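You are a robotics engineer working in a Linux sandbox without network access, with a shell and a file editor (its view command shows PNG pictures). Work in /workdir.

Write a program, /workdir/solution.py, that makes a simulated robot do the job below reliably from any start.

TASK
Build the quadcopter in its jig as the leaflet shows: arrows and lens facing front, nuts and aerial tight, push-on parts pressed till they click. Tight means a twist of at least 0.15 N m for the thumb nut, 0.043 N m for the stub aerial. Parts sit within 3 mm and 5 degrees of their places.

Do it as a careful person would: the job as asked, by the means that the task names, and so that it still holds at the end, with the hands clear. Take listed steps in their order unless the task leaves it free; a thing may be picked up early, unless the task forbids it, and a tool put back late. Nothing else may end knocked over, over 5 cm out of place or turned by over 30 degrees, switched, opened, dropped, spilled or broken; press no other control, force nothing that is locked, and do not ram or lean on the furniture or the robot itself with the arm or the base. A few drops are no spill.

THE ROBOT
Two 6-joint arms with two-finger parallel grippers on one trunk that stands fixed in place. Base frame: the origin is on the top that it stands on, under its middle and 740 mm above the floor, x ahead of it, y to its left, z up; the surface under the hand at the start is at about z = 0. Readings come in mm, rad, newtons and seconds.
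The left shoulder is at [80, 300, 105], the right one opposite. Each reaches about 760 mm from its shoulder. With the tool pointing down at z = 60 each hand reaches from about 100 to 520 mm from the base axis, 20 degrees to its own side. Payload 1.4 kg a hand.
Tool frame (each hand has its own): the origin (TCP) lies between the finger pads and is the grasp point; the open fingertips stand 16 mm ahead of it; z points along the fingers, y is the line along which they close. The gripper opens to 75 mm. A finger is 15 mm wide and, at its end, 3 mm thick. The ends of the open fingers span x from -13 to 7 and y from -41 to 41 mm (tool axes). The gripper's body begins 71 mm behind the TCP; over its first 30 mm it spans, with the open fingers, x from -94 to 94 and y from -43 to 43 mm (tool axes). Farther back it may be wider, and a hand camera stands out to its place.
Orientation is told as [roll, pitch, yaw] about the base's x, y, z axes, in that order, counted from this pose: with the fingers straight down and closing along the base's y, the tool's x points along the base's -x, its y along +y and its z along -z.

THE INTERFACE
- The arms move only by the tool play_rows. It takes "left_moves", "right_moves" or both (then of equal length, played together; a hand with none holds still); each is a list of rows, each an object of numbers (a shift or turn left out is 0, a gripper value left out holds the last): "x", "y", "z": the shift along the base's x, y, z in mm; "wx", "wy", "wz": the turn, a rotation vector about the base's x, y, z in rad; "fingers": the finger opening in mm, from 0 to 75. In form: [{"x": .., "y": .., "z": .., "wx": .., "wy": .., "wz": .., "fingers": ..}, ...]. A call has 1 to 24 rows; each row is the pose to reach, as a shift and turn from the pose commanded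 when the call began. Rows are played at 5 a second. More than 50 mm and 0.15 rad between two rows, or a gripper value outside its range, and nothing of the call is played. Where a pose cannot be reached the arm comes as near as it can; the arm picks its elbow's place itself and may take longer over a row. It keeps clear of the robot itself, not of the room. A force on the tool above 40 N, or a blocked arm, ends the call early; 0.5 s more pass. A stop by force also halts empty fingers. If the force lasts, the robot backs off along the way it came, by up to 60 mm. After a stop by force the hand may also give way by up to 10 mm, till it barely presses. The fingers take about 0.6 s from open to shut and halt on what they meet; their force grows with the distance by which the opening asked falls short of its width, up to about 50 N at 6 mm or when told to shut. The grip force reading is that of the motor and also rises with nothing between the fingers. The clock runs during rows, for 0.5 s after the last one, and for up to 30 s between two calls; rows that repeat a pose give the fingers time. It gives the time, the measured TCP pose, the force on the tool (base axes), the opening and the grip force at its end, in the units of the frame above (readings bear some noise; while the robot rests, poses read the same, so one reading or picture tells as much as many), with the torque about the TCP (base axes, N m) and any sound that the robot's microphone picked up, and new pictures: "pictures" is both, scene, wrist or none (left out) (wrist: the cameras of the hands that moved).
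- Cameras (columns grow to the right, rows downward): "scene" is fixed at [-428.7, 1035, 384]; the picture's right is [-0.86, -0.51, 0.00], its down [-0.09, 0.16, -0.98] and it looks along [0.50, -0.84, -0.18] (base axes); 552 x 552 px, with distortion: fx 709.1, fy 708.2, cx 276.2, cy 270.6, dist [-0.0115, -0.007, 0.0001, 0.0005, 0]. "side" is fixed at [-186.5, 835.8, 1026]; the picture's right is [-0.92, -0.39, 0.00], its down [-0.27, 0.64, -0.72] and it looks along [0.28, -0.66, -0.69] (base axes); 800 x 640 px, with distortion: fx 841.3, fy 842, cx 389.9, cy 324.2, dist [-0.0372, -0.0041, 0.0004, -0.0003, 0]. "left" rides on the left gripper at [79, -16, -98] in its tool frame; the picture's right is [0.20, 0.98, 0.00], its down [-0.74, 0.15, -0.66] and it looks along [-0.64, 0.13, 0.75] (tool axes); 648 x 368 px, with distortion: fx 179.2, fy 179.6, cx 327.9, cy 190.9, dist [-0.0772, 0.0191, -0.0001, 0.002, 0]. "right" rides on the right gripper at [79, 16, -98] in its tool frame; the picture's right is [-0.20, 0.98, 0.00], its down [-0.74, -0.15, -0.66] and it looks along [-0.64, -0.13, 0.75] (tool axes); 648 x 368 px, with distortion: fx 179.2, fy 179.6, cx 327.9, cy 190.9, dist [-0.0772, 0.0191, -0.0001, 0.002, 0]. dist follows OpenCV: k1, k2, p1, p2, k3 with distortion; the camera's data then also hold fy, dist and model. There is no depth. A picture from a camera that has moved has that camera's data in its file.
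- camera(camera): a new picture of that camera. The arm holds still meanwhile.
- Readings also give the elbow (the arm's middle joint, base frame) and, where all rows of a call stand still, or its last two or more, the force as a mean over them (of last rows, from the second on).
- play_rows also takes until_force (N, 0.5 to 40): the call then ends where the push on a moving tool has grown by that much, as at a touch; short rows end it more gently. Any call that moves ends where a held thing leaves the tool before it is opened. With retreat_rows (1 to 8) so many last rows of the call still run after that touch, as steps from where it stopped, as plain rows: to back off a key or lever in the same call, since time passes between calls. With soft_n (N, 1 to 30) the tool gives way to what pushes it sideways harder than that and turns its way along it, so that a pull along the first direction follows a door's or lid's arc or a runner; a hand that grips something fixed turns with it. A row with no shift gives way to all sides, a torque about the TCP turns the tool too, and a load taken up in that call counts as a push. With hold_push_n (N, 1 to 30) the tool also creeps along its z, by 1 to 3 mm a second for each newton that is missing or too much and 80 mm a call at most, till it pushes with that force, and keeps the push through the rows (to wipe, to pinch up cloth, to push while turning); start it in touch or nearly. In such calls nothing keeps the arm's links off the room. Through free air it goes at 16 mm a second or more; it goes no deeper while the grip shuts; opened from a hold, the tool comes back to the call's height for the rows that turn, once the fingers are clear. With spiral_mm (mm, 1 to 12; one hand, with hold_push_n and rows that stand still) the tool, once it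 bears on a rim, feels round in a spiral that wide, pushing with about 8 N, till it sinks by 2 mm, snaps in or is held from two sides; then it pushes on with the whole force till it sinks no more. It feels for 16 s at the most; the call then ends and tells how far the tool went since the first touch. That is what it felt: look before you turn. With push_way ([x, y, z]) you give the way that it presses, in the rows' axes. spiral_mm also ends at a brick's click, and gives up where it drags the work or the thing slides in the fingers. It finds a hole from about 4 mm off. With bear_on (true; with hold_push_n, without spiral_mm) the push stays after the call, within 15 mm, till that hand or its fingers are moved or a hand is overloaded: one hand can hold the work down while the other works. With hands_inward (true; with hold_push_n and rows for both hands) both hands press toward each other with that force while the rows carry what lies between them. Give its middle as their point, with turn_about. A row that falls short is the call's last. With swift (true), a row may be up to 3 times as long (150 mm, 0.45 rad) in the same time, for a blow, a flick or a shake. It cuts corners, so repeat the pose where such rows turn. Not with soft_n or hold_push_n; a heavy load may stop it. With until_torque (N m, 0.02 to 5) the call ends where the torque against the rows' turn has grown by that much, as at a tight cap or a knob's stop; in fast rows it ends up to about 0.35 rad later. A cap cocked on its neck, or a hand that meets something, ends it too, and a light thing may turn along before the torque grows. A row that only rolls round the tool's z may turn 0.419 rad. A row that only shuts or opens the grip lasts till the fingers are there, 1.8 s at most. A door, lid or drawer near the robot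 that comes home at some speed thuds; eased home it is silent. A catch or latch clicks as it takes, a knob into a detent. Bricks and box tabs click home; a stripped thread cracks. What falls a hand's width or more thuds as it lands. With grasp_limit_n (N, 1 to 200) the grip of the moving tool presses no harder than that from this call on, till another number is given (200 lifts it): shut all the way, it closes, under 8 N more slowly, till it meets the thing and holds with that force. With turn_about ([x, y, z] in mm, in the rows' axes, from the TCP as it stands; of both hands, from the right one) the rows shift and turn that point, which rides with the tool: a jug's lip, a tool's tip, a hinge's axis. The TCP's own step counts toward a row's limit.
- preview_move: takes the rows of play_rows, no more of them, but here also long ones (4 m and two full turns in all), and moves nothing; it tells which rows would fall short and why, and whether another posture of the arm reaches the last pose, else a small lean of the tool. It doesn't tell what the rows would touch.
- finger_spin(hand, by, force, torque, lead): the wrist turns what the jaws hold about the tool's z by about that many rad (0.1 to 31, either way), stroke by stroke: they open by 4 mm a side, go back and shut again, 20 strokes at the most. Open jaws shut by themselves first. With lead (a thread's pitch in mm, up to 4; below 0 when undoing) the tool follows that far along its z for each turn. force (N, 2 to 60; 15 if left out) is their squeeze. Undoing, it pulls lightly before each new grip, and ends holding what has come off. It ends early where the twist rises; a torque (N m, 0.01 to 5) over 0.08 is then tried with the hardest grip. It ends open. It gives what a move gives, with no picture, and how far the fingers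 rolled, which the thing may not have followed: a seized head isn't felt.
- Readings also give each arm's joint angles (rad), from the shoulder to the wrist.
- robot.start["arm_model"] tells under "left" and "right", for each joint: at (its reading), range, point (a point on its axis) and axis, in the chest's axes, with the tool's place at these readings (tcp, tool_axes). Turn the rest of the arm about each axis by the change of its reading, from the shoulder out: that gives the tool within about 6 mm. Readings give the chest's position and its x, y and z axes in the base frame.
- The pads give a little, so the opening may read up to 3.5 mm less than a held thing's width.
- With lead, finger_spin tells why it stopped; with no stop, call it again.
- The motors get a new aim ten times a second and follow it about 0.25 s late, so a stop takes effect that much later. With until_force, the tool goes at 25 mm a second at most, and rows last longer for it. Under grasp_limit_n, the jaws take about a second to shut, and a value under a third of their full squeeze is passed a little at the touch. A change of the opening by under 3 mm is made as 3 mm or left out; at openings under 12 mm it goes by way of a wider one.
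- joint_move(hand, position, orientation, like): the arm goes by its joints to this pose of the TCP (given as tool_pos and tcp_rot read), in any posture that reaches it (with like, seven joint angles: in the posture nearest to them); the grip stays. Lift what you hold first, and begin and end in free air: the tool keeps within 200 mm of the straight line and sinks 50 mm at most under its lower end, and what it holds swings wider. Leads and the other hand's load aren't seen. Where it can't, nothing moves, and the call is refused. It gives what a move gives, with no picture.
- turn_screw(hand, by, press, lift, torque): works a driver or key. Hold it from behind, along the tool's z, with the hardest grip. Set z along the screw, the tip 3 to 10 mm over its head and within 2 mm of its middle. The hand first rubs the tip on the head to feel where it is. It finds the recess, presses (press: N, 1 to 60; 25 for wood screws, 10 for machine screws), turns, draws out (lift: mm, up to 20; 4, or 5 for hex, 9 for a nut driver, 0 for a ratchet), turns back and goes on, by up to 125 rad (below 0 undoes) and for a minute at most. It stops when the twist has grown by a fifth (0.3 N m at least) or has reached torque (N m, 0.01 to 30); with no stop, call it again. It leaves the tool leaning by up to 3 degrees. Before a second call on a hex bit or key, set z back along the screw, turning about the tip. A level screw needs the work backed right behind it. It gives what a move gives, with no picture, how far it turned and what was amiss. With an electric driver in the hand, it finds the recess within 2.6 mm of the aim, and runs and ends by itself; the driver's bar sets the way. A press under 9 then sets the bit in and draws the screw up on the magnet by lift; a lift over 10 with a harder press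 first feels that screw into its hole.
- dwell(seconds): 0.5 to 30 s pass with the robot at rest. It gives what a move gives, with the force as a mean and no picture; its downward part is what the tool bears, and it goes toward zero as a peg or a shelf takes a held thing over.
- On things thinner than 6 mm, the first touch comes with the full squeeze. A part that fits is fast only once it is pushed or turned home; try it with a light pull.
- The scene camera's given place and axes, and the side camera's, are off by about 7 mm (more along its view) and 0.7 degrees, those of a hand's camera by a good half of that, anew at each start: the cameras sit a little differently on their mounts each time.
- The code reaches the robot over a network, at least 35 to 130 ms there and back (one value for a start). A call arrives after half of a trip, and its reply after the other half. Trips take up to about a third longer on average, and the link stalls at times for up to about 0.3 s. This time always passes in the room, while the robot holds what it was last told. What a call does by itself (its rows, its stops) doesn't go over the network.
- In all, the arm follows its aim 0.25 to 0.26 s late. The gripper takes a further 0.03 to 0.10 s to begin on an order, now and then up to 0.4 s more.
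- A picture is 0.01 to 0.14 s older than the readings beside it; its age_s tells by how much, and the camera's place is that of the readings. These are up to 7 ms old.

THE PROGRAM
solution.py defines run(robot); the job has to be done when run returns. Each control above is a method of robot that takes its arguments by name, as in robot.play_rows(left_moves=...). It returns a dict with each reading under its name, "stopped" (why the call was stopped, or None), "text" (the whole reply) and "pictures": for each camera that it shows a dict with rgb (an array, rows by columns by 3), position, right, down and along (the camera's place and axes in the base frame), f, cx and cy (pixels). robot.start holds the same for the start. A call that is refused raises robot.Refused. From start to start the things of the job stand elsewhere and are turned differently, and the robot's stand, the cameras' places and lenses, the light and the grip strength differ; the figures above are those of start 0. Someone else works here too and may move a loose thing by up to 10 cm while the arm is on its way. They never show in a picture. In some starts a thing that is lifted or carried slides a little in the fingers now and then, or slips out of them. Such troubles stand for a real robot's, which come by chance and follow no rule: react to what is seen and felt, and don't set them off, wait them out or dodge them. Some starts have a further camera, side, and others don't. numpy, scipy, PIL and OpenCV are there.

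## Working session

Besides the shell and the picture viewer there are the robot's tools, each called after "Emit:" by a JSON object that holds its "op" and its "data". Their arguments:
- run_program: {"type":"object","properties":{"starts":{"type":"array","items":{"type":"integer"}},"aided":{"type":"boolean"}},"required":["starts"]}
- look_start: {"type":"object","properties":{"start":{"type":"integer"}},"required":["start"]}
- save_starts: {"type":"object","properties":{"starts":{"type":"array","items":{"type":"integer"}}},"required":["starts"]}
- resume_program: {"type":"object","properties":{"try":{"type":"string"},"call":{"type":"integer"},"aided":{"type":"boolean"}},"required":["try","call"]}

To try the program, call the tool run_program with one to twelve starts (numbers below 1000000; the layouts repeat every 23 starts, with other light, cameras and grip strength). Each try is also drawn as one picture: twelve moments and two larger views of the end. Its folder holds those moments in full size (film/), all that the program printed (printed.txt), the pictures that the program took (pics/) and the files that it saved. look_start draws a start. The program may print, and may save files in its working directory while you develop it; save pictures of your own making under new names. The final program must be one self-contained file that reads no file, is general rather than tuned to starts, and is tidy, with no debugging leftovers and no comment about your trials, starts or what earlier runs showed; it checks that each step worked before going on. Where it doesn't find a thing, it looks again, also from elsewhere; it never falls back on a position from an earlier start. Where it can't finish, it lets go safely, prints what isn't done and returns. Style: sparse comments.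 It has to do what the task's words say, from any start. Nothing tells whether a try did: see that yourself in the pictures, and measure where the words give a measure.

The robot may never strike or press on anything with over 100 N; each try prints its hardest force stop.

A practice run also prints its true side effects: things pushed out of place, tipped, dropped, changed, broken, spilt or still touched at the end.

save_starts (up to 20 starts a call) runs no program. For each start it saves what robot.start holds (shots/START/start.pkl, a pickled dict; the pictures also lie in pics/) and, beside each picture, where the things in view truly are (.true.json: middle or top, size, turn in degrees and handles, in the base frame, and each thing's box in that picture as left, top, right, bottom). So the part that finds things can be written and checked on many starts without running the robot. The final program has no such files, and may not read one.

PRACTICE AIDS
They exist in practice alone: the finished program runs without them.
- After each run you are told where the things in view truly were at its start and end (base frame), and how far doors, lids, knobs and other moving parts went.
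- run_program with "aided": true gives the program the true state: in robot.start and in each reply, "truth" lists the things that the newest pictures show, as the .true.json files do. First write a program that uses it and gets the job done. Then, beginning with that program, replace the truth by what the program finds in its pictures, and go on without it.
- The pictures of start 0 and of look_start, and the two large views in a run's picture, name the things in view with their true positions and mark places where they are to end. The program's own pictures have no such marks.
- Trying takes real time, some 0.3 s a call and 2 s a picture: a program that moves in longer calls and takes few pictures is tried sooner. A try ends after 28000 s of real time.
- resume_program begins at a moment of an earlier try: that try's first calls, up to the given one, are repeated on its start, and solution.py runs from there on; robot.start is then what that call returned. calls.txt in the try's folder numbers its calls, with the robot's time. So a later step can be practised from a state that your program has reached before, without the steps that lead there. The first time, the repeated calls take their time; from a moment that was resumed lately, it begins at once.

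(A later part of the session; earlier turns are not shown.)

```bash
cd /workdir && cat src/g_hand.py src/h_cell.py
```

```text
# ---------------------------------------------------------------- one arm

BAND = np.array([0.15, 0.27, 0.2, 0.17, 0.17, 0.15]) * DEG
STIFFNESS = np.array([80., 80, 80, 10, 10, 10])
ROW_KEYS = ('x', 'y', 'z', 'wx', 'wy', 'wz')


class Fault(Exception):
    """A step went wrong, and may be tried again."""


class Moved(Fault):
    """A part no longer lies where it was seen."""


class GiveUp(Exception):
    """The job cannot be finished."""


class Hand:
    """An arm with its gripper and camera.

    q is what the joints read and aim what they were last told; friction keeps the two up to BAND apart.
    load is the part in the fingers and grip its pose in the camera's frame. failed lists postures that went wrong.
    """

    def __init__(self, robot, side, calibration):
        self.robot, self.side, self.cal = robot, side, calibration
        self.q = self.load = self.hold = self.grip = self.held_gap = None
        self.sounds = []
        self.lag, self.finger_fits, self.table_colours, self.failed = 0.0, [], [], []
        self.read(robot.start)
        self.aim = self.q

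    def read(self, reply):
        turn = Rotation.from_euler('xyz', reply[self.side + '_tcp_rot']).as_matrix() @ DOWN
        q = joints(self.side, pose(reply[self.side + '_tool_pos'], turn))
        q = np.where(np.isfinite(q), q, np.delete(reply[self.side + '_joint angles'], 2))
        if self.q is not None:
            self.lag = np.clip(self.lag + (q[0] - self.q[0]) / (0.08 * DEG), -1, 1)
        self.q, self.reply = q, reply
        self.sounds += [str(reply['heard'])] if reply.get('heard') else []
        self.gap, self.force = reply[self.side + '_finger_gap'], np.array(reply[self.side + '_force'])

    def frames(self, q=None):
        return self.cal.frames(self.side, self.q if q is None else q, self.lag)

    def tool(self, q=None):
        return self.frames(q)[..., -1, :, :] @ FLANGE

    def camera(self):
        return self.tool() @ self.cal.mount(self.side)

    def readings(self, T):
        return self.cal.readings(self.side, T, self.lag)

    def slack(self, q):
        """Both the readings and the true angles have to stay within the joints' ranges."""
        return np.minimum(slack(q), slack(q + self.cal.errors[self.side][OFFSET]) - 0.02)

    def within_range(self, q):
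        offset = self.cal.errors[self.side][OFFSET]
        return np.clip(q, JOINT_LOW + np.maximum(0.02 - offset, 0) + 0.03, JOINT_HIGH - np.maximum(0.02 + offset, 0) - 0.03)

    def play(self, aims, fingers=None, look=False, **how):
        """Plays joint aims as rows and tells why they were stopped, if they were. fingers maps rows to openings."""
        if not np.isfinite(aims).all():
            raise Fault(f'the {self.side} arm cannot reach there')
        jump = gap_between(forward(self.side, aims[0]), forward(self.side, self.aim))
        if max(norm(jump[:3]) / 49, norm(jump[3:]) / 0.145) > (3 if how.get('swift') else 1):
            self.ease(aims[0], 0)
        for k in range(0, len(aims), 24):
            start = forward(self.side, self.aim)
            steps = np.array([gap_between(T, start) for T in forward(self.side, aims[k:k + 24])])
            for before, step in zip(steps[:, 3:], steps[1:, 3:]):
                step -= 2 * PI * unit(step) * (norm(step - before) > PI)
            rows = [dict(zip(ROW_KEYS, step.tolist())) for step in steps]
            for row, gap in (fingers or {}).items():
                if k <= row < k + 24:
                    rows[row - k]['fingers'] = float(gap)
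            try:
                self.read(self.robot.play_rows(**{self.side + '_moves': rows}, pictures='wrist' if look else 'none', **how))
            except self.robot.Refused as refusal:
                raise Fault(f'a move was refused: {refusal}') from None
            stopped = self.reply['stopped'] or 'short' in self.reply['text'] and 'fell short'
            self.aim = self.q if stopped else aims[k:k + 24][-1]
            if self.load and self.gap < self.held_gap - 6:
                raise Fault(f'the {self.load.kind.name} has slipped out')
            if stopped:
                return stopped
        return None

    def sweep(self, q, stride=40):
        """Goes straight through joint space, easing in and out."""
        lead = np.where(abs(q - self.q) > 0.3 * DEG, np.sign(q - self.q) * BAND, self.aim - self.q)
        T = forward(self.side, np.linspace(self.aim, q + lead, 21))
        moves, turns = norm(np.diff(T[:, :3, 3], axis=0)), norm(norm(np.diff(T[:, :3, :3], axis=0))) / np.sqrt(2)
        steps = np.r_[0.4, np.ones(int(20 * max(moves.max() / stride, turns.max() / 0.125))), 0.6, 0.25, 0.06]
        aims = self.aim + (steps.cumsum() / steps.sum())[:, None] * (q + lead - self.aim)
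        stopped = self.play(aims)
        if not stopped and abs(self.q - q).max() > 1.5 * DEG:
            stopped = self.play(np.array([self.aim] * 4))
        miss = gap_between(forward(self.side, q), forward(self.side, self.q))
        if stopped or norm(miss[:3]) > 12 or norm(miss[3:]) > 5 * DEG:
            note('held up', said(self), self.q, q, self)
            self.relax()
            raise Fault(f'the {self.side} arm was held up on its way')
        self.aim = self.aim + 0.4 * (self.q - q)

    def line(self, T, stride=10, **how):
        """Goes in a straight line to a true pose."""
        here = self.tool()
        step = gap_between(T, here)
        n = int(max(norm(step[:3]) / stride, norm(step[3:]) / 0.1)) + 1
        q = self.readings(np.array([nudged(here, step * k / n) for k in range(n + 1)]))
        if self.slack(q[1:]).min() < min(self.slack(q[0]), 0):
            raise Fault(f'the {self.side} arm cannot reach there')
        way, lead = q[-1] - q[0], self.aim - self.q
        lead = np.where(abs(way) > 0.07 * DEG, np.sign(way) * np.maximum(np.sign(way) * lead, 0.8 * BAND), lead)
        return self.play(q[1:] + np.clip(lead, -3 * BAND, 3 * BAND), **how)

    def settle(self, T, within=0.7, tries=3):
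        """Takes out what friction has left between the tool and a pose."""
        for _ in range(tries):
            miss = gap_between(T, self.tool())
            if norm(miss[:3] * [1, 1, 0.7]) < within and norm(miss[3:]) < within * DEG:
                break
            self.line(T)

    def rise(self, height):
        """Goes straight up, as far as the arm reaches."""
        ups = np.array([shifted(self.tool(), h * UP) for h in np.linspace(height, 1, 9)])
        within = self.slack(self.readings(ups)) > 0.002
        if within.any():
            self.line(ups[within.argmax()])

    def bear_down(self, T, force):
        """Pushes straight down on what holds the tool up at T, and tells how high the tool then truly is."""
        q = self.readings(T)
        frames = links(self.side, q)
        torques = force * np.cross(joint_axes(frames), forward(self.side, q)[:3, 3] - frames[:, :3, 3])[:, 2] / 1000
        flex = torques * self.cal.errors[self.side][FLEX]
        self.ease(q - flex - torques / STIFFNESS)
        return self.tool(self.q + flex)[2, 3]

    def ease(self, aim, rest=2):
        """Shifts the aim gently, and waits there for so many rows."""
        step = gap_between(forward(self.side, aim), forward(self.side, self.aim))
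        n = int(max(norm(step[:3]) / 8, norm(step[3:]) / 0.05)) + 1
        return self.play(np.vstack([np.linspace(self.aim, aim, n + 1)[1:]] + [aim] * rest))

    def relax(self):
        """Stops pressing on whatever the arm touches, and takes where it comes to rest as the aim."""
        self.ease(self.q)
        self.aim = self.q

    def fingers(self, gap):
        self.play(np.array([self.aim] * 3), {0: gap})

    def picture(self):
        self.play(self.aim[None], look=True)
        view = View(self.reply['pictures'][self.side], self.camera())
        view.side, view.q, view.lag, view.gap = self.side, self.q, self.lag, self.gap
        return view

    def find_mount(self, view):
        """Places the camera on the gripper by where it sees the open fingers."""
        seen, fingers = copy.copy(view), Body(gripper_model(round(self.gap)), np.eye(4))
        seen.T, seen.spread, seen.riders = MOUNT[self.side], spread_of(2.6, 0.4), []
        fit([seen], [fingers], (7, 4, 2.5))
        if fingers.support > 0.55:
            self.finger_fits.append(gap_between(seen.T, MOUNT[self.side]))
            self.cal.set_mount(self.side, np.median(self.finger_fits, 0), seen.doubt)


# ---------------------------------------------------------------- the workplace

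GAZES = np.array([rz(a) @ ry(-p) @ rx(s) @ DOWN for a in np.arange(24) * PI / 12
                  for p in (-0.35, -0.15, 0, 0.15, 0.3, 0.45, 0.65) for s in (-0.4, -0.2, 0, 0.2, 0.4)])
PARKED = np.array([0, -0.25, 1.8, 1.35, PI / 2, 0])
RAISED = np.array([0, 0.1, 1.2, 1.35, PI / 2, 0])
RETREATS = [(20, 0, 0), (45, 0, 0), (30, 25, 0), (55, 45, 0), (100, 0, 0), (90, 70, 0), (160, 40, 0)] + [
    (up, back, turn * PI / 4) for up, back in ((25, 30), (8, 35), (50, 70)) for turn in (4, 2, -2, 1, -1, 3, -3, 0)]
LIFTS = np.array([(0, -lift, bend, 0, 0, 0) for lift, bend in ((0.06, 0), (0.15, 0.05), (0.3, 0.15), (0.1, -0.15))])
SIGHT = unit(np.array([0, -0.42, 1]))
FLOOR_GRID = grid((-60, -720), (860, 680), 4)


def best_run(gains, places):
    """The ends of the stretch with the largest sum, and that sum."""
    total = np.r_[0, gains.cumsum()]
    end = (total - np.minimum.accumulate(total)).argmax()
    start = total[:end + 1].argmin()
    edges = np.r_[places - 2, places[-1] + 2]
    return edges[start], edges[end], total[end] - total[start]


class Cell:
    """The two arms, what they have found, and their ways through it."""

    def __init__(self, robot):
        self.cal = Calibration()
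        self.hands = [Hand(robot, side, self.cal) for side in SIDES]
        self.jig, self.parts, self.views, self.surveyed = None, [], [], False
        self.table, self.table_turn = np.array([[-20., -425.], [735., 340.]]), 0.0
        self.leaflet, self.measured = (455, -330, 330), False
        self.lay_ground()

    def other(self, hand):
        return self.hands[1 - self.hands.index(hand)]

    def off_table(self, points):
        """Distances beyond the table's front, right, back and left edges."""
        local = points[..., :2] @ rz(self.table_turn)[:2, :2]
        return np.concatenate([self.table[0] - local, local - self.table[1]], -1)

    def lay_ground(self):
        """The heights of all that never moves. Walls stand at the back and right, other work lies on the left."""
        x, y = Heights.cells()
        cos, sin = np.float32([np.cos(self.table_turn), np.sin(self.table_turn)])
        u, v, ground = x * cos + y * sin, y * cos - x * sin, np.zeros(Heights.SHAPE, np.int16)
        (front, right), (back, left) = self.table
        self.top = (u > front) & (u < back) & (v > right) & (v < left)
        wall, (foot, low, high) = 15 * self.measured, self.leaflet
        blocks = [(v > left + 20, 70), (v > left + 110, 300 * self.measured), ((u > back + wall) | (v < right - wall), 900),
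                  (np.hypot(np.maximum(x, 0), y) < 28, 900),
                  ((v > low - 4) & (v < high + 4), np.clip((u - foot) * 1.6 + 6, 0, 265))]
        blocks += [(np.hypot(x, y) < r, height) for r, height in ((40, 112), (51, 72), (57, 52))]
        for side in SIDES:
            a, b, _ = np.float32(apply(self.cal.foot(side), SHOULDER[side]))
            blocks += [(np.hypot(x - a, y - b) < 46, 170),
                       ((abs(x - a + 7) < 43) & (abs(y - b) < 106), np.clip(72 - 0.6 * abs(y - b), 0, 60))]
        for where, height in blocks:
            np.maximum(ground, where * np.int16(10 * height), out=ground)
        self.ground = Heights(ground)
        self.remap()

    def heights_without(self, part, to_come=()):
        return Heights(self.ground.map, [apply(b.T, s.points) for b in [*self.standing(part), *to_come] for s in b.model.solids])

    def remap(self):
        """Until the parts are known, anything may stand on the table."""
        self.heights = self.heights_without(None) if self.surveyed else Heights(np.maximum(self.ground.map, 620))

    def room(self, hand, q, extra=10):
        frames = hand.frames(q)
        load = None if hand.load is None else apply(self.cal.mount(hand.side) @ hand.grip, hand.load.kind.skin)
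        return np.minimum(self.heights.room(hand.side, frames, hand.gap, extra, load),
                          apart(frames, self.other(hand).frames()) + 5)

    def clear_way(self, hand, a, b, extra=10, least=6):
        return self.room(hand, np.linspace(a, b, int(abs(b - a).max() / 0.025) + 3), extra).min() > least

    def retreats(self, hand, q):
        """Postures above or beside this one: with the tool kept as it is where that can be, or lifted from the shoulder."""
        T = hand.tool(q)
        inward = unit((SHOULDER[hand.side] - T[:3, 3]) * [1, 1, 0])
        found = hand.readings(np.array([shifted(T, up * UP + rz(turn) @ inward * back) for up, back, turn in RETREATS]))
        found = np.r_[found[np.isfinite(found).all(1)], q + LIFTS]
        return hand.within_range(found[np.argsort(hand.slack(found) < 0.02, kind='stable')])

    def ways_out(self, hand, q):
        """This posture, and roomy ones near it to which the way from it is clear."""
        extra = 1 if self.room(hand, q, 1) > -3 else -5
        least, ways = min(4, self.room(hand, q, extra) - 1), [q]
        for way in self.retreats(hand, q):
            if len(ways) < 7 and self.room(hand, way) > 6 and self.clear_way(hand, q, way, extra, least):
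                ways.append(way)
        return ways

    def work_free(self, hand):
        """Moves a hand that has no clear way out to where it has more room."""
        found = self.retreats(hand, hand.q)
        ways = np.array([np.linspace(hand.q, way, 9)[1:] for way in found])
        hand.sweep(found[(np.minimum(self.room(hand, ways, -5), 5).sum(1) + np.minimum(self.room(hand, found), 10)).argmax()], 15)

    def route(self, hand, q, start=None):
        if hand.slack(q) < -0.02:
            return None
        starts, ends = self.ways_out(hand, hand.q if start is None else start), self.ways_out(hand, q)
        for i, j in sorted(itertools.product(range(len(starts)), range(len(ends))), key=sum):
            if self.clear_way(hand, starts[i], ends[j]):
                return [starts[i]] * (i > 0) + [ends[j]] + [q] * (j > 0)
        for via in [PARKED, *(np.where(np.arange(6) % 5, raised, share * starts[0] + (1 - share) * q)
                              for raised in (PARKED, RAISED) for share in (0.5, 0, 1, 0.25, 0.75))]:
            i = next((i for i, way in enumerate(starts) if self.clear_way(hand, way, via)), None)
            j = next((j for j, way in enumerate(ends) if i is not None and self.clear_way(hand, via, way)), None)
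            if j is not None:
                return [starts[i]] * (i > 0) + [via, ends[j]] + [q] * (j > 0)
        return None

    def hand_out(self):
        return max(self.hands, key=lambda hand: abs(hand.q - PARKED).max())

    def park(self, hand):
        if abs(hand.q - PARKED).max() > 0.15:
            self.travel(hand, PARKED, False)

    def travel(self, hand, q, make_way=True):
        if make_way:
            self.park(self.other(hand))
        way = self.route(hand, q)
        if way is None and self.route(hand, PARKED) is None:
            self.work_free(hand)
            way = self.route(hand, q)
        if way is None:
            raise Fault(f'the {hand.side} arm has no free way')
        for step in way:
            hand.sweep(step)

    # ------------------------------------------------------------ looking

    def viewpoints(self, hand, target, distances):
        """Postures that look at a point, with how slanted the view is and the distance."""
        mount = self.cal.mount(hand.side)
        ray = mount[:3, :3] @ SIGHT
        T = np.array([pose(target - R @ (mount[:3, 3] + d * ray), R) for R in GAZES for d in distances])
        q, slant = hand.readings(T), np.arccos(-T[:, 2, :3] @ ray)
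        good = np.flatnonzero((hand.slack(q) > 0.1) & (q[:, 2] < 2.5) & (slant < 1.0))
        good = good[self.room(hand, q[good], 16) > 18] if len(good) else good
        return q[good], slant[good], np.tile(distances, len(GAZES))[good]

    def look_from(self, hand, postures, cost):
        """A picture from the cheapest of the postures that the arm can get to."""
        for k in np.argsort(cost)[:6]:
            if self.route(hand, postures[k]):
                with contextlib.suppress(Fault):
                    self.travel(hand, postures[k])
                    return self.look(hand)
        return None

    def look_at(self, hand, target, distance=250, slant=0.0):
        self.park(self.other(hand))
        q, slants, distances = self.viewpoints(hand, target, distance * np.array([0.85, 1, 1.15, 1.35]))
        return self.look_from(hand, q, 1.5 * (slants - slant) ** 2 + abs(distances - distance) / 150
                              + 0.1 * abs(q - hand.q).max(1, initial=0))

    def look(self, hand):
        view = hand.picture()
        self.place_view(view)
        self.tone(hand, view)
        return view

    def place_view(self, view):
        mount = self.cal.mount(view.side)
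        view.T = self.cal.tool(view.side, view.q, view.lag) @ mount
        view.riders = [(gripper_model(round(view.gap)), inv(mount))]

    def on_table(self, spots, margin=12):
        return (self.off_table(spots).max(-1) < margin) & (self.ground.above(spots * [1, 1, 0], 0) > -10)

    def tone(self, hand, view):
        """Evens out a picture's colours and marks where loose parts could show."""
        pixels = grid((1.5, 1.5), view.size, 4)
        shape, spots = pixels.shape[:2], view.on_plane(pixels, 0)
        unhidden = view.trace(view.with_riders([]), view.rays(pixels))[0] < 0
        free = unhidden & self.on_table(spots, 3)
        likely = free | unhidden & self.on_table(view.on_plane(pixels, 30))
        view.free = cv2.resize(np.uint8(likely.reshape(shape)), tuple(view.size), interpolation=cv2.INTER_NEAREST) > 0
        if self.measured:
            view.brink = (*rz(self.table_turn)[:2, 1], self.table[1, 1])
        if self.jig:
            free &= abs(apply(inv(self.jig.T), spots)[:, :2]).max(1) > 99
        free = free.reshape(shape)
        small = reduced(view, shape)[free]
        if len(small) > 300:
            blueness = tones(small) @ [0, -1, 1]
            hand.table_colours.append(np.median(small[blueness > np.percentile(blueness, 85) - 0.1], 0))
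        even_out(view, free, np.median(hand.table_colours or [TABLE], 0))

    def measure_table(self):
        """Finds the table's edges and the leaflet's foot from where the pictures show bare table."""
        spots = np.concatenate([FLOOR_GRID, 0 * FLOOR_GRID[..., :1]], -1)
        votes = 0
        for view in self.views:
            self.place_view(view)
            local = apply(inv(view.T), spots)
            uv = view.pixels(local)
            tone = view.sample(uv, 'tones') - tones(TABLE)
            votes += ((norm(tone[..., 1:]) < 0.055) & (abs(tone[..., 0]) < 0.55) & view.inside(uv, 2)
                      & (local[..., 2] > 0.35 * norm(local)) & (norm(local) < 750))
        us, vs, best = FLOOR_GRID[0, :, 0], FLOOR_GRID[:, 0, 1], None
        for turn in np.arange(-6, 6.1, 0.5) * DEG:
            cells = np.float32((FLOOR_GRID @ rz(-turn)[:2, :2] - FLOOR_GRID[0, 0]) / 4)
            bare = cv2.remap(np.float32(votes >= 2), cells, None, cv2.INTER_LINEAR)
            right, left, across = best_run(bare[:, (us > 120) & (us < 480)].mean(1) - 0.3, vs)
            _, back, along = best_run(bare[(vs > right) & (vs < left)].mean(0) - 0.2, us)
            if best is None or across + along > best[0]:
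                best = across + along, turn, bare, right, left, back
        _, self.table_turn, bare, right, left, back = best
        self.table, self.measured = np.array([[-20, right], [back, left]]), True
        u, v = self.jig.T[:2, 3] @ rz(self.table_turn)[:2, :2]
        foot = best_run(np.where(us > u + 104, 0.5 - bare[abs(vs - v) < 130].mean(0), -1), us)[0]
        strip = 0.35 - bare[:, (us > foot + 6) & (us < foot + 50)].mean(1)
        self.leaflet = (foot, *best_run(np.where(abs(vs - v) < 300, strip, -1), vs)[:2])
        self.lay_ground()

    def survey(self, shift=0):
        """Pictures of the whole table."""
        spots = grid((130 + shift / 2, self.table[0, 1] + 110 + shift), self.table[1] - 60, 230)
        spots = np.c_[spots.reshape(-1, 2), np.zeros(spots[..., 0].size)] @ rz(-self.table_turn)
        spots = spots[(self.ground.above(spots, 0) > -60) & (norm(spots - self.jig.T[:3, 3]) > 70)]
        views = []
        for hand, sign in zip(self.hands, (1, -1)):
            own = spots[sign * spots[:, 1] > 0]
            for spot in own[np.argsort(np.arctan2(*(own - SHOULDER[hand.side])[:, 1::-1].T))]:
                views.append(self.look_at(hand, spot))
        return [view for view in views if view]

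    def sight_jig(self, view):
        """Finds the jig in a view and learns the arm's errors from it."""
        seen = None
        if self.jig and any(s[0] == view.side for s in self.cal.sightings):
            seen = Body(self.jig.model, self.jig.T, spread_of(8, 3))
            fit([view], [seen], (6, 4, 3, 2), coarse=12)
        if seen is None or seen.support < 0.58:
            seen = find_jig(view)
        if seen is None or seen.support < 0.5 or seen.extent < 450:
            return False
        if self.jig is None:
            self.jig = Body(JIG.model, resting(JIG, 0, seen.T[:2, 3], heading(seen.T)))
            self.jig.anchor = self.jig.T, spread_of((100, 100, 0.01), (0.01, 0.01, 30))
        self.cal.add(view, self.jig, seen.T, 4 * seen.doubt + spread_of(0.35, 0.1))
        self.cal.solve(3)
        return True

    def calibrate(self, hand):
        """Looks at the jig from postures that differ as much as can be."""
        self.park(self.other(hand))
        been, sighted = [], 0
        for _ in range(16):
            centre = self.jig.T[:3, 3] if self.jig else np.array([360., 0, 0])
            q, slant, _ = self.viewpoints(hand, centre + 15 * UP, np.array([205, 250, 310] if sighted > 1 else [260, 300]))
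            novelty = np.min([norm((q - b) * [1.5, 2, 2, 1.5, 1.5, 0.7]) for b in been], 0) if been else 0
            view = self.look_from(hand, q, (0.8 if sighted > 1 else 3) * slant ** 2 - novelty)
            been.append(hand.q)
            if view is not None:
                hand.find_mount(view)
                self.place_view(view)
                self.views.append(view)
                sighted += self.sight_jig(view)
            if sighted >= 7:
                return
        raise Fault(f'the {hand.side} camera has not found the jig')

    # ------------------------------------------------------------ finding the parts

    def standing(self, but=None):
        return [self.jig] + [part for part in self.parts if part.state != 'held' and part is not but]

    def missing(self, kind):
        return kind.count - sum(part.kind is kind for part in self.parts)

    def second_looks(self, part, views):
        """The part as the nearest views that take it in have it."""
        near = [(norm(part.middle() - view.T[:3, 3]), k) for k, view in enumerate(views)
                if view.inside(view.project(part.middle()), 12)]
        looks = []
        for distance, k in sorted(near):
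            if distance < 430 and (len(looks) < 4 or sum(seen.looks_right() for _, seen in looks) < 3):
                seen = refit(views[k], part, self.standing(part), 6, 4)
                looks += [(views[k], seen)] * int(seen.shown > 0.75)
        return looks

    def find_parts(self, views, any_rest=False):
        """Adds the parts that are missing, as far as the views show them."""
        keys = list(dict.fromkeys(kind.key for kind in KINDS if self.missing(kind)))
        patches = [{key: blots(view, key, view.free) for key in keys} for view in views]
        for key in keys:
            kinds = [kind for kind in KINDS if kind.key == key]
            seeds = [(norm(view.on_plane(middle, 10)[0] - view.T[:3, 3]), view, middle, area)
                     for view, found in zip(views, patches) for middle, area in found[key]]
            tried = []
            for distance, view, middle, area in sorted(seeds, key=lambda seed: seed[0]):
                at = view.on_plane(middle, 10)[0]
                patch = view.rays(middle + grid((-2, -2), (3, 3), 2))
                if distance > 480 or not any(map(self.missing, kinds)):
                    break
                if sum(norm(at - t) < 15 for t in tried) > 3 or (view.trace(self.standing(), patch)[0] >= 0).any():
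                    continue
                part = explain(view, middle, area, kinds, self.standing(), any_rest)
                tried += [at] * (part is not None)
                if part and self.missing(part.kind) and part.looks_right() and self.on_table(part.middle()):
                    looks = [(v, seen) for v, seen in self.second_looks(part, views) if v is not view]
                    if sum(seen.looks_right() for _, seen in looks) >= min(0.3 * len(looks), 2):
                        self.parts.append(part)
                        self.learn_from(part, [(view, part)] + looks)

    def learn_from(self, part, looks):
        """Uses the lines of sight to a loose part to learn the arms' errors away from the jig."""
        part.mark = Body(part.model, part.T)
        part.mark.anchor = part.T, spread_of((50, 50, 0.2), (0.1, 0.1, 40))
        for view, seen in looks:
            if seen.looks_right():
                ray = unit(seen.T[:3, 3] - view.T[:3, 3])
                doubt = spread_of(0.9, 20)
                doubt[:3, :3] += 12 ** 2 * np.outer(ray, ray)
                self.cal.add(view, part.mark, seen.T, doubt)

    def take_stock(self):
        """Learns the arms' errors, the table and the parts."""
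        for hand in self.hands:
            self.park(hand)
        for hand in self.hands:
            self.calibrate(hand)
            self.park(hand)
            self.views.append(self.look(hand))
        for shift in (0, 115, -50):
            self.measure_table()
            self.views += self.survey(shift)
            self.measure_table()
            for view in self.views:
                self.tone(self.hands[SIDES.index(view.side)], view)
            self.find_parts(self.views, any_rest=shift < 0)
            self.cal.solve(3)
            for part in self.parts:
                part.T = resting(part.kind, part.rest, part.mark.T[:2, 3] + (part.middle() - part.T[:3, 3])[:2],
                                 heading(part.T @ inv(part.kind.rests[part.rest])))
            if not any(map(self.missing, KINDS)):
                break
        self.jig.anchor = self.jig.T, spread_of(0.01, 0.01)
        dump_views(self.views)  # DEV
        self.surveyed, self.views = True, []
        self.remap()

    def review(self, view, around, within=200):
        """Checks the loose parts near a point against a view, and looks for those that have gone."""
        gone = []
        for part in self.parts:
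            if part.state == 'loose' and norm(part.middle() - around) < within and norm(part.middle() - view.T[:3, 3]) < 330:
                seen = refit(view, part, self.standing(part), 4, 5)
                if seen.looks_right():
                    part.T = seen.T if norm(part.middle() - around) < 20 else part.T
                elif seen.shown > 0.8 and seen.is_gone():
                    note('gone', view, seen, part.kind.name)
                    gone.append(part)
        if gone:
            self.find_again(gone, [view])
        return not gone

    def find_again(self, gone, views, *kinds):
        self.parts = [part for part in self.parts if part not in gone]
        self.find_parts(views, any_rest=True)
        self.search([*kinds, *(part.kind for part in gone)], [part.middle() for part in gone], views)

    def search(self, kinds, near=(), views=()):
        """Looks for missing parts, first near some points and then all over the table."""
        self.surveyed, views = False, list(views)
        self.remap()
        for point, (distance, slant), hand in itertools.product(near, ((280, 0), (230, 0.55)), self.hands):
            if any(map(self.missing, kinds)) and not hand.load:
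                views += filter(None, [self.look_at(hand, point, distance, slant)])
                self.find_parts(views, any_rest=True)
        for shift in (0, 115):
            if any(map(self.missing, kinds)):
                self.find_parts(self.survey(shift), any_rest=True)
        self.surveyed = True
        self.remap()
```

```bash
cd /workdir && cat src/i_plan.py src/j_goals.py src/k_handle.py
```

```text
# ---------------------------------------------------------------- planning grasps

# The fingers close along axis on point, reach depth past it and stay floor above the table. A hold with a
# penalty only serves for carrying. What is held is either round about the part's z, and may then be taken from
# any side, or has faces: their normal and how far they are apart.
Hold = collections.namedtuple('Hold', 'point axis width depth floor penalty any_side faces', defaults=[0, False, None])
Leg = collections.namedtuple('Leg', 'cost hand hold grasp source target rest last')
ALONG_X, ALONG_Y, ALONG_Z = (1, 0, 0), (0, 1, 0), (0, 0, 1)


def by_faces(point, axis, width, depth, floor, penalty=0):
    return Hold(point, axis, width, depth, floor, penalty, faces=(axis, width))


HOLDS = {ARM: [by_faces((x, 0, 4.2), ALONG_Y, 16.2, 4, 0.3, 0.3 * (x != -70)) for x in (-70, -83, -50, -28)]
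         + [Hold((0, 0, 15), ALONG_Y, 23.4, 8, 5.5, 0.1, True)],
         BOARD: [by_faces((0, 0, 10.5), axis, 27, 7, 4) for axis in (ALONG_X, ALONG_Y)],
         NUT: [Hold((0, 0, 14.3), ALONG_Y, 25, 7, 5, 0, True)],
         CONTROLLER: [by_faces((0, 0, 6.5), axis, 32, 6, 1.2) for axis in (ALONG_X, ALONG_Y)],
         DOME: [Hold((0, 0, 20), ALONG_Y, 55, 10, 8, 0, True)],
         BATTERY: [by_faces((0, 0, 18), ALONG_X, 29, 7, 10), by_faces((0, 0, 18), ALONG_Y, 56, 7, 10)]
         + [by_faces((0, y, 18), ALONG_X, 29, 7, 4, 0.3) for y in (-18, 18)],
         NOSE: [by_faces((0, 0, 15), ALONG_Y, 21.9, 7, 7.5), by_faces((-3.5, 0, 16), ALONG_X, 27, 7, 4, 0.3)],
         PUCK: [Hold((0, 0, 28.5), ALONG_Y, 25.8, 7, 10, 0, True), Hold((0, 0, 7), ALONG_Y, 17.3, 6, 3, 0.3),
                by_faces((0, 0, 17), ALONG_Z, 35, 6, 3, 0.5)],
         AERIAL: [Hold((0, 0, 36), ALONG_Y, 12.7, 11, 10, 0, True), Hold((0, 0, 18), ALONG_Y, 13.5, 6, 3, 0.3)],
         TEAL_PROP: [Hold((0, 0, 10), ALONG_Y, 12, 6, 4), Hold((0, 0, 10), ALONG_Y, 12, 6, 1, 0.2),
                     Hold((0, 0, 11.5), ALONG_Y, 12, 4, 7.2, 0.3, True)]}
HOLDS[ORANGE_PROP] = HOLDS[TEAL_PROP]
SCREWED = (NUT, AERIAL)
HOVER, FINGER_END, REGRASP_COST = 22, 15.8, 4


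def opening(hold, taking):
    return min(hold.width + (14 if taking and not hold.penalty else 9), 75)


@functools.cache
def holds(kind, rest, rough):
    """The proper holds, or the rough ones, which may also be askew."""
    if not rough:
        return [hold for hold in HOLDS[kind] if not hold.penalty]
    R, found = kind.rests[rest][:3, :3], []
    for hold in HOLDS[kind]:
        any_way = hold.any_side and abs(R[2, 2]) > 0.9
        turns = (0,) if any_way and not kind.fold else range(0, 180, 15) if any_way else (0, -14, 14, -28, 28, -42, 42)
        for turn, cant in itertools.product(np.array(turns) * DEG, (0, -0.25, 0.25)):
            axis, askew = rz(turn) @ R @ hold.axis, 0 if any_way else abs(turn)
            found.append(hold._replace(axis=tuple(unit(axis + cant * UP) @ R), floor=min(hold.floor, 7.2),
                                       width=hold.width / np.cos(askew) + 14 * np.tan(askew) + 12 * abs(cant),
                                       penalty=0.1 + hold.penalty + 4 * askew + 8 * abs(cant)))
    return found


@functools.lru_cache(1)
def alone(kind, rest):
    return Heights(0, [apply(kind.rests[rest], s.points) for s in kind.model.solids])


@functools.cache
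def grasps(kind, rest, hold):
    """Tool poses in the part's frame by which it can be taken from the table."""
    T, found = kind.rests[rest], []
    point, axis = apply(T, hold.point), T[:3, :3] @ hold.axis
    tilts = np.arange(-54, 55, 6) if hold.penalty else np.arange(-36, 37, 9) if rest == 0 else np.r_[-48:-31:2, -14, 0, 14, 32:49:2]
    for y, tilt in itertools.product((axis, -axis) if abs(axis[2]) < 0.3 else (), tilts * DEG):
        z = unit(y * y[2] - UP)
        R = np.c_[np.cross(y, z), y, z] @ ry(tilt)
        spare = point[2] - (hold.floor if rest == 0 else 0.7) - 6.2 * abs(np.sin(tilt)) - abs(y[2]) * opening(hold, True) / 2
        depth = min(hold.depth, spare / -R[2, 2])
        tool = pose(point + (depth - FINGER_END) * R[:, 2], R)
        body = np.vstack([finger_points(FINGER_ROOT, hold.width + 2), finger_points(FINGER_TIP, hold.width + 5), *HAND.values()])
        if depth > 1 and alone(kind, rest).above(apply(tool, body), 0).min() > -0.5:
            found.append(inv(T) @ tool)
    return np.array(found).reshape(-1, 4, 4)


def twins(kind, T):
    """The poses in which a part looks as it does at T."""
    n = kind.fold or (24 if abs(T[2, 2]) > 0.9 else 1)
    return np.array([T @ pose(R=rz(2 * PI * k / n)) for k in range(n)])


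class Planner:
    """Finds the cheapest way to bring a part to its goal, if need be by putting it down and taking it anew.

    places are the poses in which a leg can end, first those at the goal, and to_go what is left to pay from each.
    """

    def __init__(self, cell, part, goal, to_come=()):
        self.cell, self.part, self.kind = cell, part, part.kind
        self.heights = cell.heights_without(part, to_come)
        self.places = twins(self.kind, goal)
        self.ends = len(self.places)
        self.rests, self.to_go = np.zeros(self.ends, int), np.zeros(self.ends)

    def costs(self, hand, poses, grasp, gap, lean, hover=HOVER):
        """For each grasp (rows) and pose of the part: how awkward it is to hold it there."""
        tools = poses @ grasp[:, None]
        q = hand.readings(tools)
        ease = np.minimum(hand.slack(q), hand.slack(hand.readings(pose(hover * UP) @ tools)))
        cost, good = np.full(ease.shape, np.inf), ease > 0.035
        if good.any():
            frames = hand.frames(q[good])
            free, snug, roomy = (self.heights.room(hand.side, frames, gap, extra) > -0.2 for extra in (-5, 0, 4))
            free &= apart(frames, self.cell.other(hand).frames(PARKED)) > 8
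            failures = sum(abs(q[good] - bad).max(1) < 0.2 for bad in hand.failed)
            cost[good] = np.where(free, 0.06 / ease[good] + 1.5 * ~roomy + 15 * ~snug + 6 * failures
                                  + lean * (1 + tools[good][:, 2, 2]), np.inf)
        return cost

    def onward(self, hand, hold, grasp, rest):
        """The cost of bringing the part, so held, to each of the places."""
        ends, gap = self.places[:self.ends], opening(hold, False)
        fitting = np.full((len(grasp), self.ends), np.inf)
        if rest == 0 and not hold.penalty:
            fitting = self.costs(hand, ends, grasp, gap + 5 * (self.kind in SCREWED), 30, ENTRY[self.kind] + 8)
            if self.kind in SCREWED:
                ahead, behind = (np.cumprod([np.roll(fitting < 15, way * k, 1) for k in range(16)], 0).sum(0) for way in (1, -1))
                fitting = np.where((np.minimum(ahead, behind) > 1) & (ahead + behind > 5), fitting + 40 / (ahead + behind + 1), np.inf)
        return np.c_[fitting, self.costs(hand, self.places[self.ends:], grasp, gap, 8) + REGRASP_COST]

    def stations(self):
        """Ways to put the part down in free places, spread over where the arms work best."""
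        kind, spots = self.kind, grid((110, -420), (440, 421), 12).reshape(-1, 2)
        free = cv2.distanceTransform(np.uint8((self.heights.map < 20) & self.cell.top), cv2.DIST_L2, 3)
        rests = {0, self.part.rest} | {k for k, T in enumerate(kind.rests) if self.part.T[2, 2] < -0.5 and abs(T[2, 2]) < 0.6}
        found = []
        for rest in rests:
            for turn in np.arange(12 // len(twins(kind, kind.rests[rest])) or 1) * PI / 6:
                outline = cv2.convexHull(np.float32(apply(resting(kind, rest, (0, 0), turn), kind.skin)[:, :2]))[:, 0]
                outline = np.vstack([outline, (outline + np.roll(outline, 1, 0)) / 2, outline / 2])
                room = Heights.lookup(free, spots[:, None] + outline).min(1)
                for wish in (170, 0), (200, 80), (200, -80), (320, 210), (320, -210), (270, 0), (230, 180), (230, -180):
                    merit = np.where(room > 9, np.minimum(room, 45) - 0.3 * norm(spots - wish), -np.inf)
                    if np.isfinite(merit.max()):
                        found.append((rest, twins(kind, resting(kind, rest, spots[merit.argmax()], turn))))
                        room = np.where(norm(spots - spots[merit.argmax()]) < 35, 0, room)
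        return found

    def add_stations(self):
        found = self.stations()
        owner = np.repeat(range(len(found)), [len(poses) for _, poses in found])
        spots, rests, moves = np.concatenate([poses for _, poses in found]), np.array([r for r, _ in found])[owner], []
        self.places, self.rests = np.r_[self.places, spots], np.r_[self.rests, rests]
        for hand, rest in itertools.product(self.cell.hands, set(rests)):
            for hold in holds(self.kind, rest, False):
                grasp = grasps(self.kind, rest, hold)
                if len(grasp):
                    take = self.costs(hand, spots[rests == rest], grasp, opening(hold, True), 8)
                    moves.append((owner[rests == rest], take, self.onward(hand, hold, grasp, rest)))
        left = np.full(len(found), np.inf)
        for _ in range(4):
            self.to_go = np.r_[np.zeros(self.ends), left[owner]]
            for owners, take, onward in moves:
                np.minimum.at(left, owners, (take + (onward + self.to_go).min(1)[:, None]).min(0))

    def best_leg(self, rough=False):
        sources, rest, options, legs = twins(self.kind, self.part.T), self.part.rest, [], []
        for hand, hold in itertools.product(self.cell.hands, holds(self.kind, rest, rough)):
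            grasp = grasps(self.kind, rest, hold)
            take = self.costs(hand, sources, grasp, opening(hold, True), 8) + hold.penalty
            able = np.isfinite(take).any(1)
            if able.any():
                options.append((take.min(), hand, hold, grasp[able], take[able]))
        for least, hand, hold, grasp, take in sorted(options, key=lambda option: option[0]):
            if not rough or len(legs) < 6:
                total = take.min(1)[:, None] + self.onward(hand, hold, grasp, rest) + self.to_go
                g, k = np.unravel_index(total.argmin(), total.shape)
                if np.isfinite(total[g, k]):
                    legs.append(Leg(total[g, k], hand, hold, grasp[g], sources[take[g].argmin()], self.places[k],
                                    self.rests[k], k < self.ends))
        return min(legs, key=lambda leg: leg.cost, default=None)

    def first_leg(self):
        leg = self.best_leg()
        if leg is None or leg.cost > REGRASP_COST + 1.5:
            self.add_stations()
            leg = self.best_leg()
        if leg is None or leg.cost > 20:
            leg = min(filter(None, [leg, self.best_leg(rough=True)]), key=lambda leg: leg.cost, default=None)
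        return leg

    def way_down(self, leg, grasp):
        """Where best to put the part down, given how it truly lies in the fingers; if need be it drops a little."""
        self.add_stations()
        for drop in (0, 3, 7, 14):
            places, rests = pose(drop * UP) @ self.places[self.ends:], self.rests[self.ends:]
            total = self.costs(leg.hand, places, grasp[None], opening(leg.hold, False), 8)[0] + np.minimum(self.to_go[self.ends:], 50)
            k = total.argmin()
            if np.isfinite(total[k]):
                return leg._replace(grasp=grasp, target=places[k], rest=rests[k], last=False)
        raise Fault(f'there is no place to put the {self.kind.name} down')


# ---------------------------------------------------------------- the leaflet

def seat(x, y, z, turn=0.0):
    return pose((x, y, DECK + z), rz(turn))


# host is the step whose part carries this one; None stands for the base plate.
Step = collections.namedtuple('Step', 'kind seat host', defaults=[None])
# Tightening the nuts turns the arms anticlockwise within their holes' play, so they are laid a little the other way.
ARM_LEAD = pose((-74, 0, 0), rz(-1.1 * DEG)) @ pose((74, 0, 0))
ARM_SEATS = [seat(79.9 * a, 79.9 * b, 0, np.arctan2(b, a)) @ ARM_LEAD for a, b in CORNERS]
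STEPS = ([Step(ARM, T) for T in ARM_SEATS] + [Step(BOARD, seat(0, 0, 5.3))]
         + [Step(NUT, seat(STUD * a, STUD * b, 7.8)) for a, b in CORNERS]
         + [Step(CONTROLLER, seat(0, 0, 18.5), 4), Step(DOME, seat(0, 0, 7.8), 4), Step(BATTERY, seat(68.8, 0, 0)),
            Step(NOSE, seat(-62.7, 0, 0)), Step(PUCK, seat(0, MAST, 0)), Step(AERIAL, seat(0, -MAST, 6.4))]
         + [Step(TEAL_PROP if k % 2 else ORANGE_PROP, T @ pose(20.8 * UP), k) for k, T in enumerate(ARM_SEATS)])
BOLTED = 9
# How high over its seat a part first meets what guides it.
ENTRY = {ARM: 20.8, BOARD: 15.5, NUT: 13, CONTROLLER: 5.6, DOME: 20.1, BATTERY: 7.9, NOSE: 5.2, PUCK: 10, AERIAL: 5.8,
         TEAL_PROP: 7, ORANGE_PROP: 7}


# ---------------------------------------------------------------- taking and leaving parts

class Handler:
    """Takes parts from the table and puts them down on it."""

    def __init__(self, cell):
        self.cell = cell

    def tool_for(self, hand, T, bias=np.eye(4)):
        """The tool pose that has the held part at T; bias corrects the hand's own reckoning."""
        return inv(bias) @ T @ inv(self.cell.cal.mount(hand.side) @ hand.grip)

    def held_at(self, hand, bias=np.eye(4)):
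        return bias @ hand.camera() @ hand.grip

    def descend(self, hand, tool):
        """Brings the open fingers down round a part; where they are to reach the table, till they touch it."""
        for height, stride in ((6, 10), (0, 3)):
            T = shifted(tool, height * UP)
            hand.line(T, stride)
            for tries_left in (2, 1, 0):
                hand.settle(T, 1.0 if height else 0.8, 2)
                if norm(gap_between(hand.tool(), T)[:3]) < 3:
                    break
                if hand.force[2] > 5 or not tries_left:
                    note('blocked', gap_between(hand.tool(), tool), hand, said(hand))
                    raise Fault(f'the {hand.side} hand has met something')
        if apply(tool, finger_points(FINGER_TIP, hand.gap))[:, 2].min() < 1.5 and hand.force[2] < 2.5:
            hand.line(shifted(tool, -1.3 * UP), 2)

    def as_gripped(self, hand, T, hold):
        """The pose of a part once the fingers have centred it, and whether they have also squared it."""
        tool, point = hand.tool(), apply(T, hold.point)
        y, square = tool[:3, 1], hold.faces is not None and hand.gap < hold.faces[1] + 0.5
        axis = T[:3, :3] @ hold.faces[0] if square else y if hold.faces else unit(y - T[:3, 2] * (T[:3, 2] @ y))
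        turn = np.cross(axis * np.sign(axis @ y), y)
        return pose(point + y * ((tool[:3, 3] - point) @ y), rot(unit(turn) * np.arcsin(norm(turn)))) @ pose(-point) @ T, square

    def take(self, part, leg, fussy=True):
        cell, hand, hold = self.cell, leg.hand, leg.hold
        view = cell.look_at(hand, part.middle(), 200)
        part.T = leg.source
        if view and not cell.review(view, part.middle()):
            raise Moved('something has been moved')
        hand.fingers(opening(hold, True))
        cell.travel(hand, hand.readings(shifted(part.T @ leg.grasp, HOVER * UP)))
        view = cell.look(hand)
        seen = refit(view, part, cell.standing(part), 4, 6)
        note('hover', view, seen, gap_between(seen.T, part.T), hand)
        if seen.is_gone() or fussy and not seen.seems_there():
            cell.find_again([part], [view])
            raise Moved(f'the {part.kind.name} is not where it was')
        part.T = seen.T if seen.support > 0.3 else part.T
        self.descend(hand, part.T @ leg.grasp)
        hand.fingers(0)
        if not (5 if hold.penalty else hold.width - 4.5) < hand.gap < hold.width + 2:
            raise Fault(f'the fingers have shut on {hand.gap:.0f} mm, which is not the {part.kind.name}')
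        T, square = self.as_gripped(hand, part.T, hold)
        view = cell.look(hand)
        seen = refit(view, Part(part.kind, T), cell.standing(part), 3, 3, 0.35 if square else 4)
        note('closed', view, seen, gap_between(seen.T, T), hand, gap_between(part.T @ leg.grasp, hand.tool()))
        hand.grip = inv(view.T) @ (seen.T if seen.support > 0.25 else T)
        hand.load, hand.hold, hand.held_gap, part.state = part, hold, hand.gap, 'held'
        if hold.penalty:
            self.check_grip(hand, view, cell.standing())
        cell.remap()
        hand.rise(HOVER)

    def check_grip(self, hand, view, scene):
        """Finds the held part anew, and tells how far it has slid in the fingers."""
        kind, axes, was = hand.load.kind, (view.T @ inv(self.cell.cal.mount(hand.side)))[:3, :3], view.T @ hand.grip
        scene, tries = backdrop(scene, was[:3, 3], 220), []
        pivot = (view.T @ inv(self.cell.cal.mount(hand.side)) @ [0, 0, FINGER_END - 5, 1])[:3]
        for swing, wide in [(0, 0), (0, 1), (-0.15, 1), (0.15, 1), (-0.35, 1), (0.35, 1)]:
            seen = Part(kind, pose(pivot, rot(swing * axes[:, 1])) @ pose(-pivot) @ was)
            seen.spread = spread_of((3, 1, 3), (3, 8, 5), axes) if wide else spread_of((0.4, 0.3, 0.4), 0.4, axes)
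            fit([view], [seen, *scene], (5, 3, 2, 1.5) if wide else (2, 1.5), 8 * wide)
            judge(view, seen, scene)
            tries.append((seen.support + 0.5 * seen.match - 0.12 * wide, seen))
            if wide and tries[0][0] > max(tries[1][0], 0.35):
                break
        seen = max(tries, key=lambda t: t[0])[1]
        slid = norm(apply(seen.T, kind.model.corners) - apply(was, kind.model.corners)).max() * (seen is not tries[0][1])
        note('held', view, seen, gap_between(seen.T, was), np.round([t[0] for t in tries], 2), 'slid %.1f' % slid)
        hand.grip = inv(view.T) @ seen.T if slid else hand.grip
        return slid

    def leave(self, hand, T, rest, state):
        part, hand.load = hand.load, None
        part.T, part.rest, part.state = T, rest, state
        self.cell.remap()

    def let_go(self, hand, gap, T, rest, state):
        self.leave(hand, T, rest, state)
        hand.fingers(gap)
        hand.rise(HOVER)

    def put_down(self, leg, goal):
        cell, hand, part = self.cell, leg.hand, leg.hand.load
        for _ in range(2):
            grasp = inv(cell.cal.mount(hand.side) @ hand.grip)
            if leg.last or norm(gap_between(grasp, leg.grasp)[3:]) > 5 * DEG:
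                leg = Planner(cell, part, goal).way_down(leg, grasp)
            cell.travel(hand, hand.readings(shifted(self.tool_for(hand, leg.target), HOVER * UP)))
            if self.check_grip(hand, cell.look(hand), cell.standing()) < 3:
                break
        tool = self.tool_for(hand, leg.target)
        hand.line(shifted(tool, 4 * UP))
        hand.settle(shifted(tool, 4 * UP), 1.0, 2)
        hand.line(shifted(tool, -2 * UP), 2)
        note('down', gap_between(hand.tool(), tool), hand)
        drop = leg.target[2, 3] - part.kind.rests[leg.rest][2, 3]
        self.let_go(hand, opening(leg.hold, False), shifted(leg.target, -drop * UP), leg.rest, 'loose')
        view = cell.look(hand)
        seen = refit(view, part, cell.standing(part), 3, 5)
        note('left', view, seen, gap_between(seen.T, part.T))
        if seen.seems_there():
            part.T = seen.T
            cell.remap()
        elif seen.is_gone():
            cell.find_again([part], [view])

    def back_off(self, hand):
        """Leaves the hand a little higher than it was, and open unless it holds a part."""
        part = hand.load
        if part and hand.gap < hand.held_gap - 6:
            hand.load, part.T, part.state = None, pose(hand.tool()[:3, 3] * [1, 1, 0]), 'loose'
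            self.cell.find_again([part], [self.cell.look(hand)])
        elif self.cell.room(hand, hand.q) < 6:
            hand.relax()
            if not part:
                hand.fingers(min(hand.gap + 10, 75))
            hand.rise(HOVER)
```

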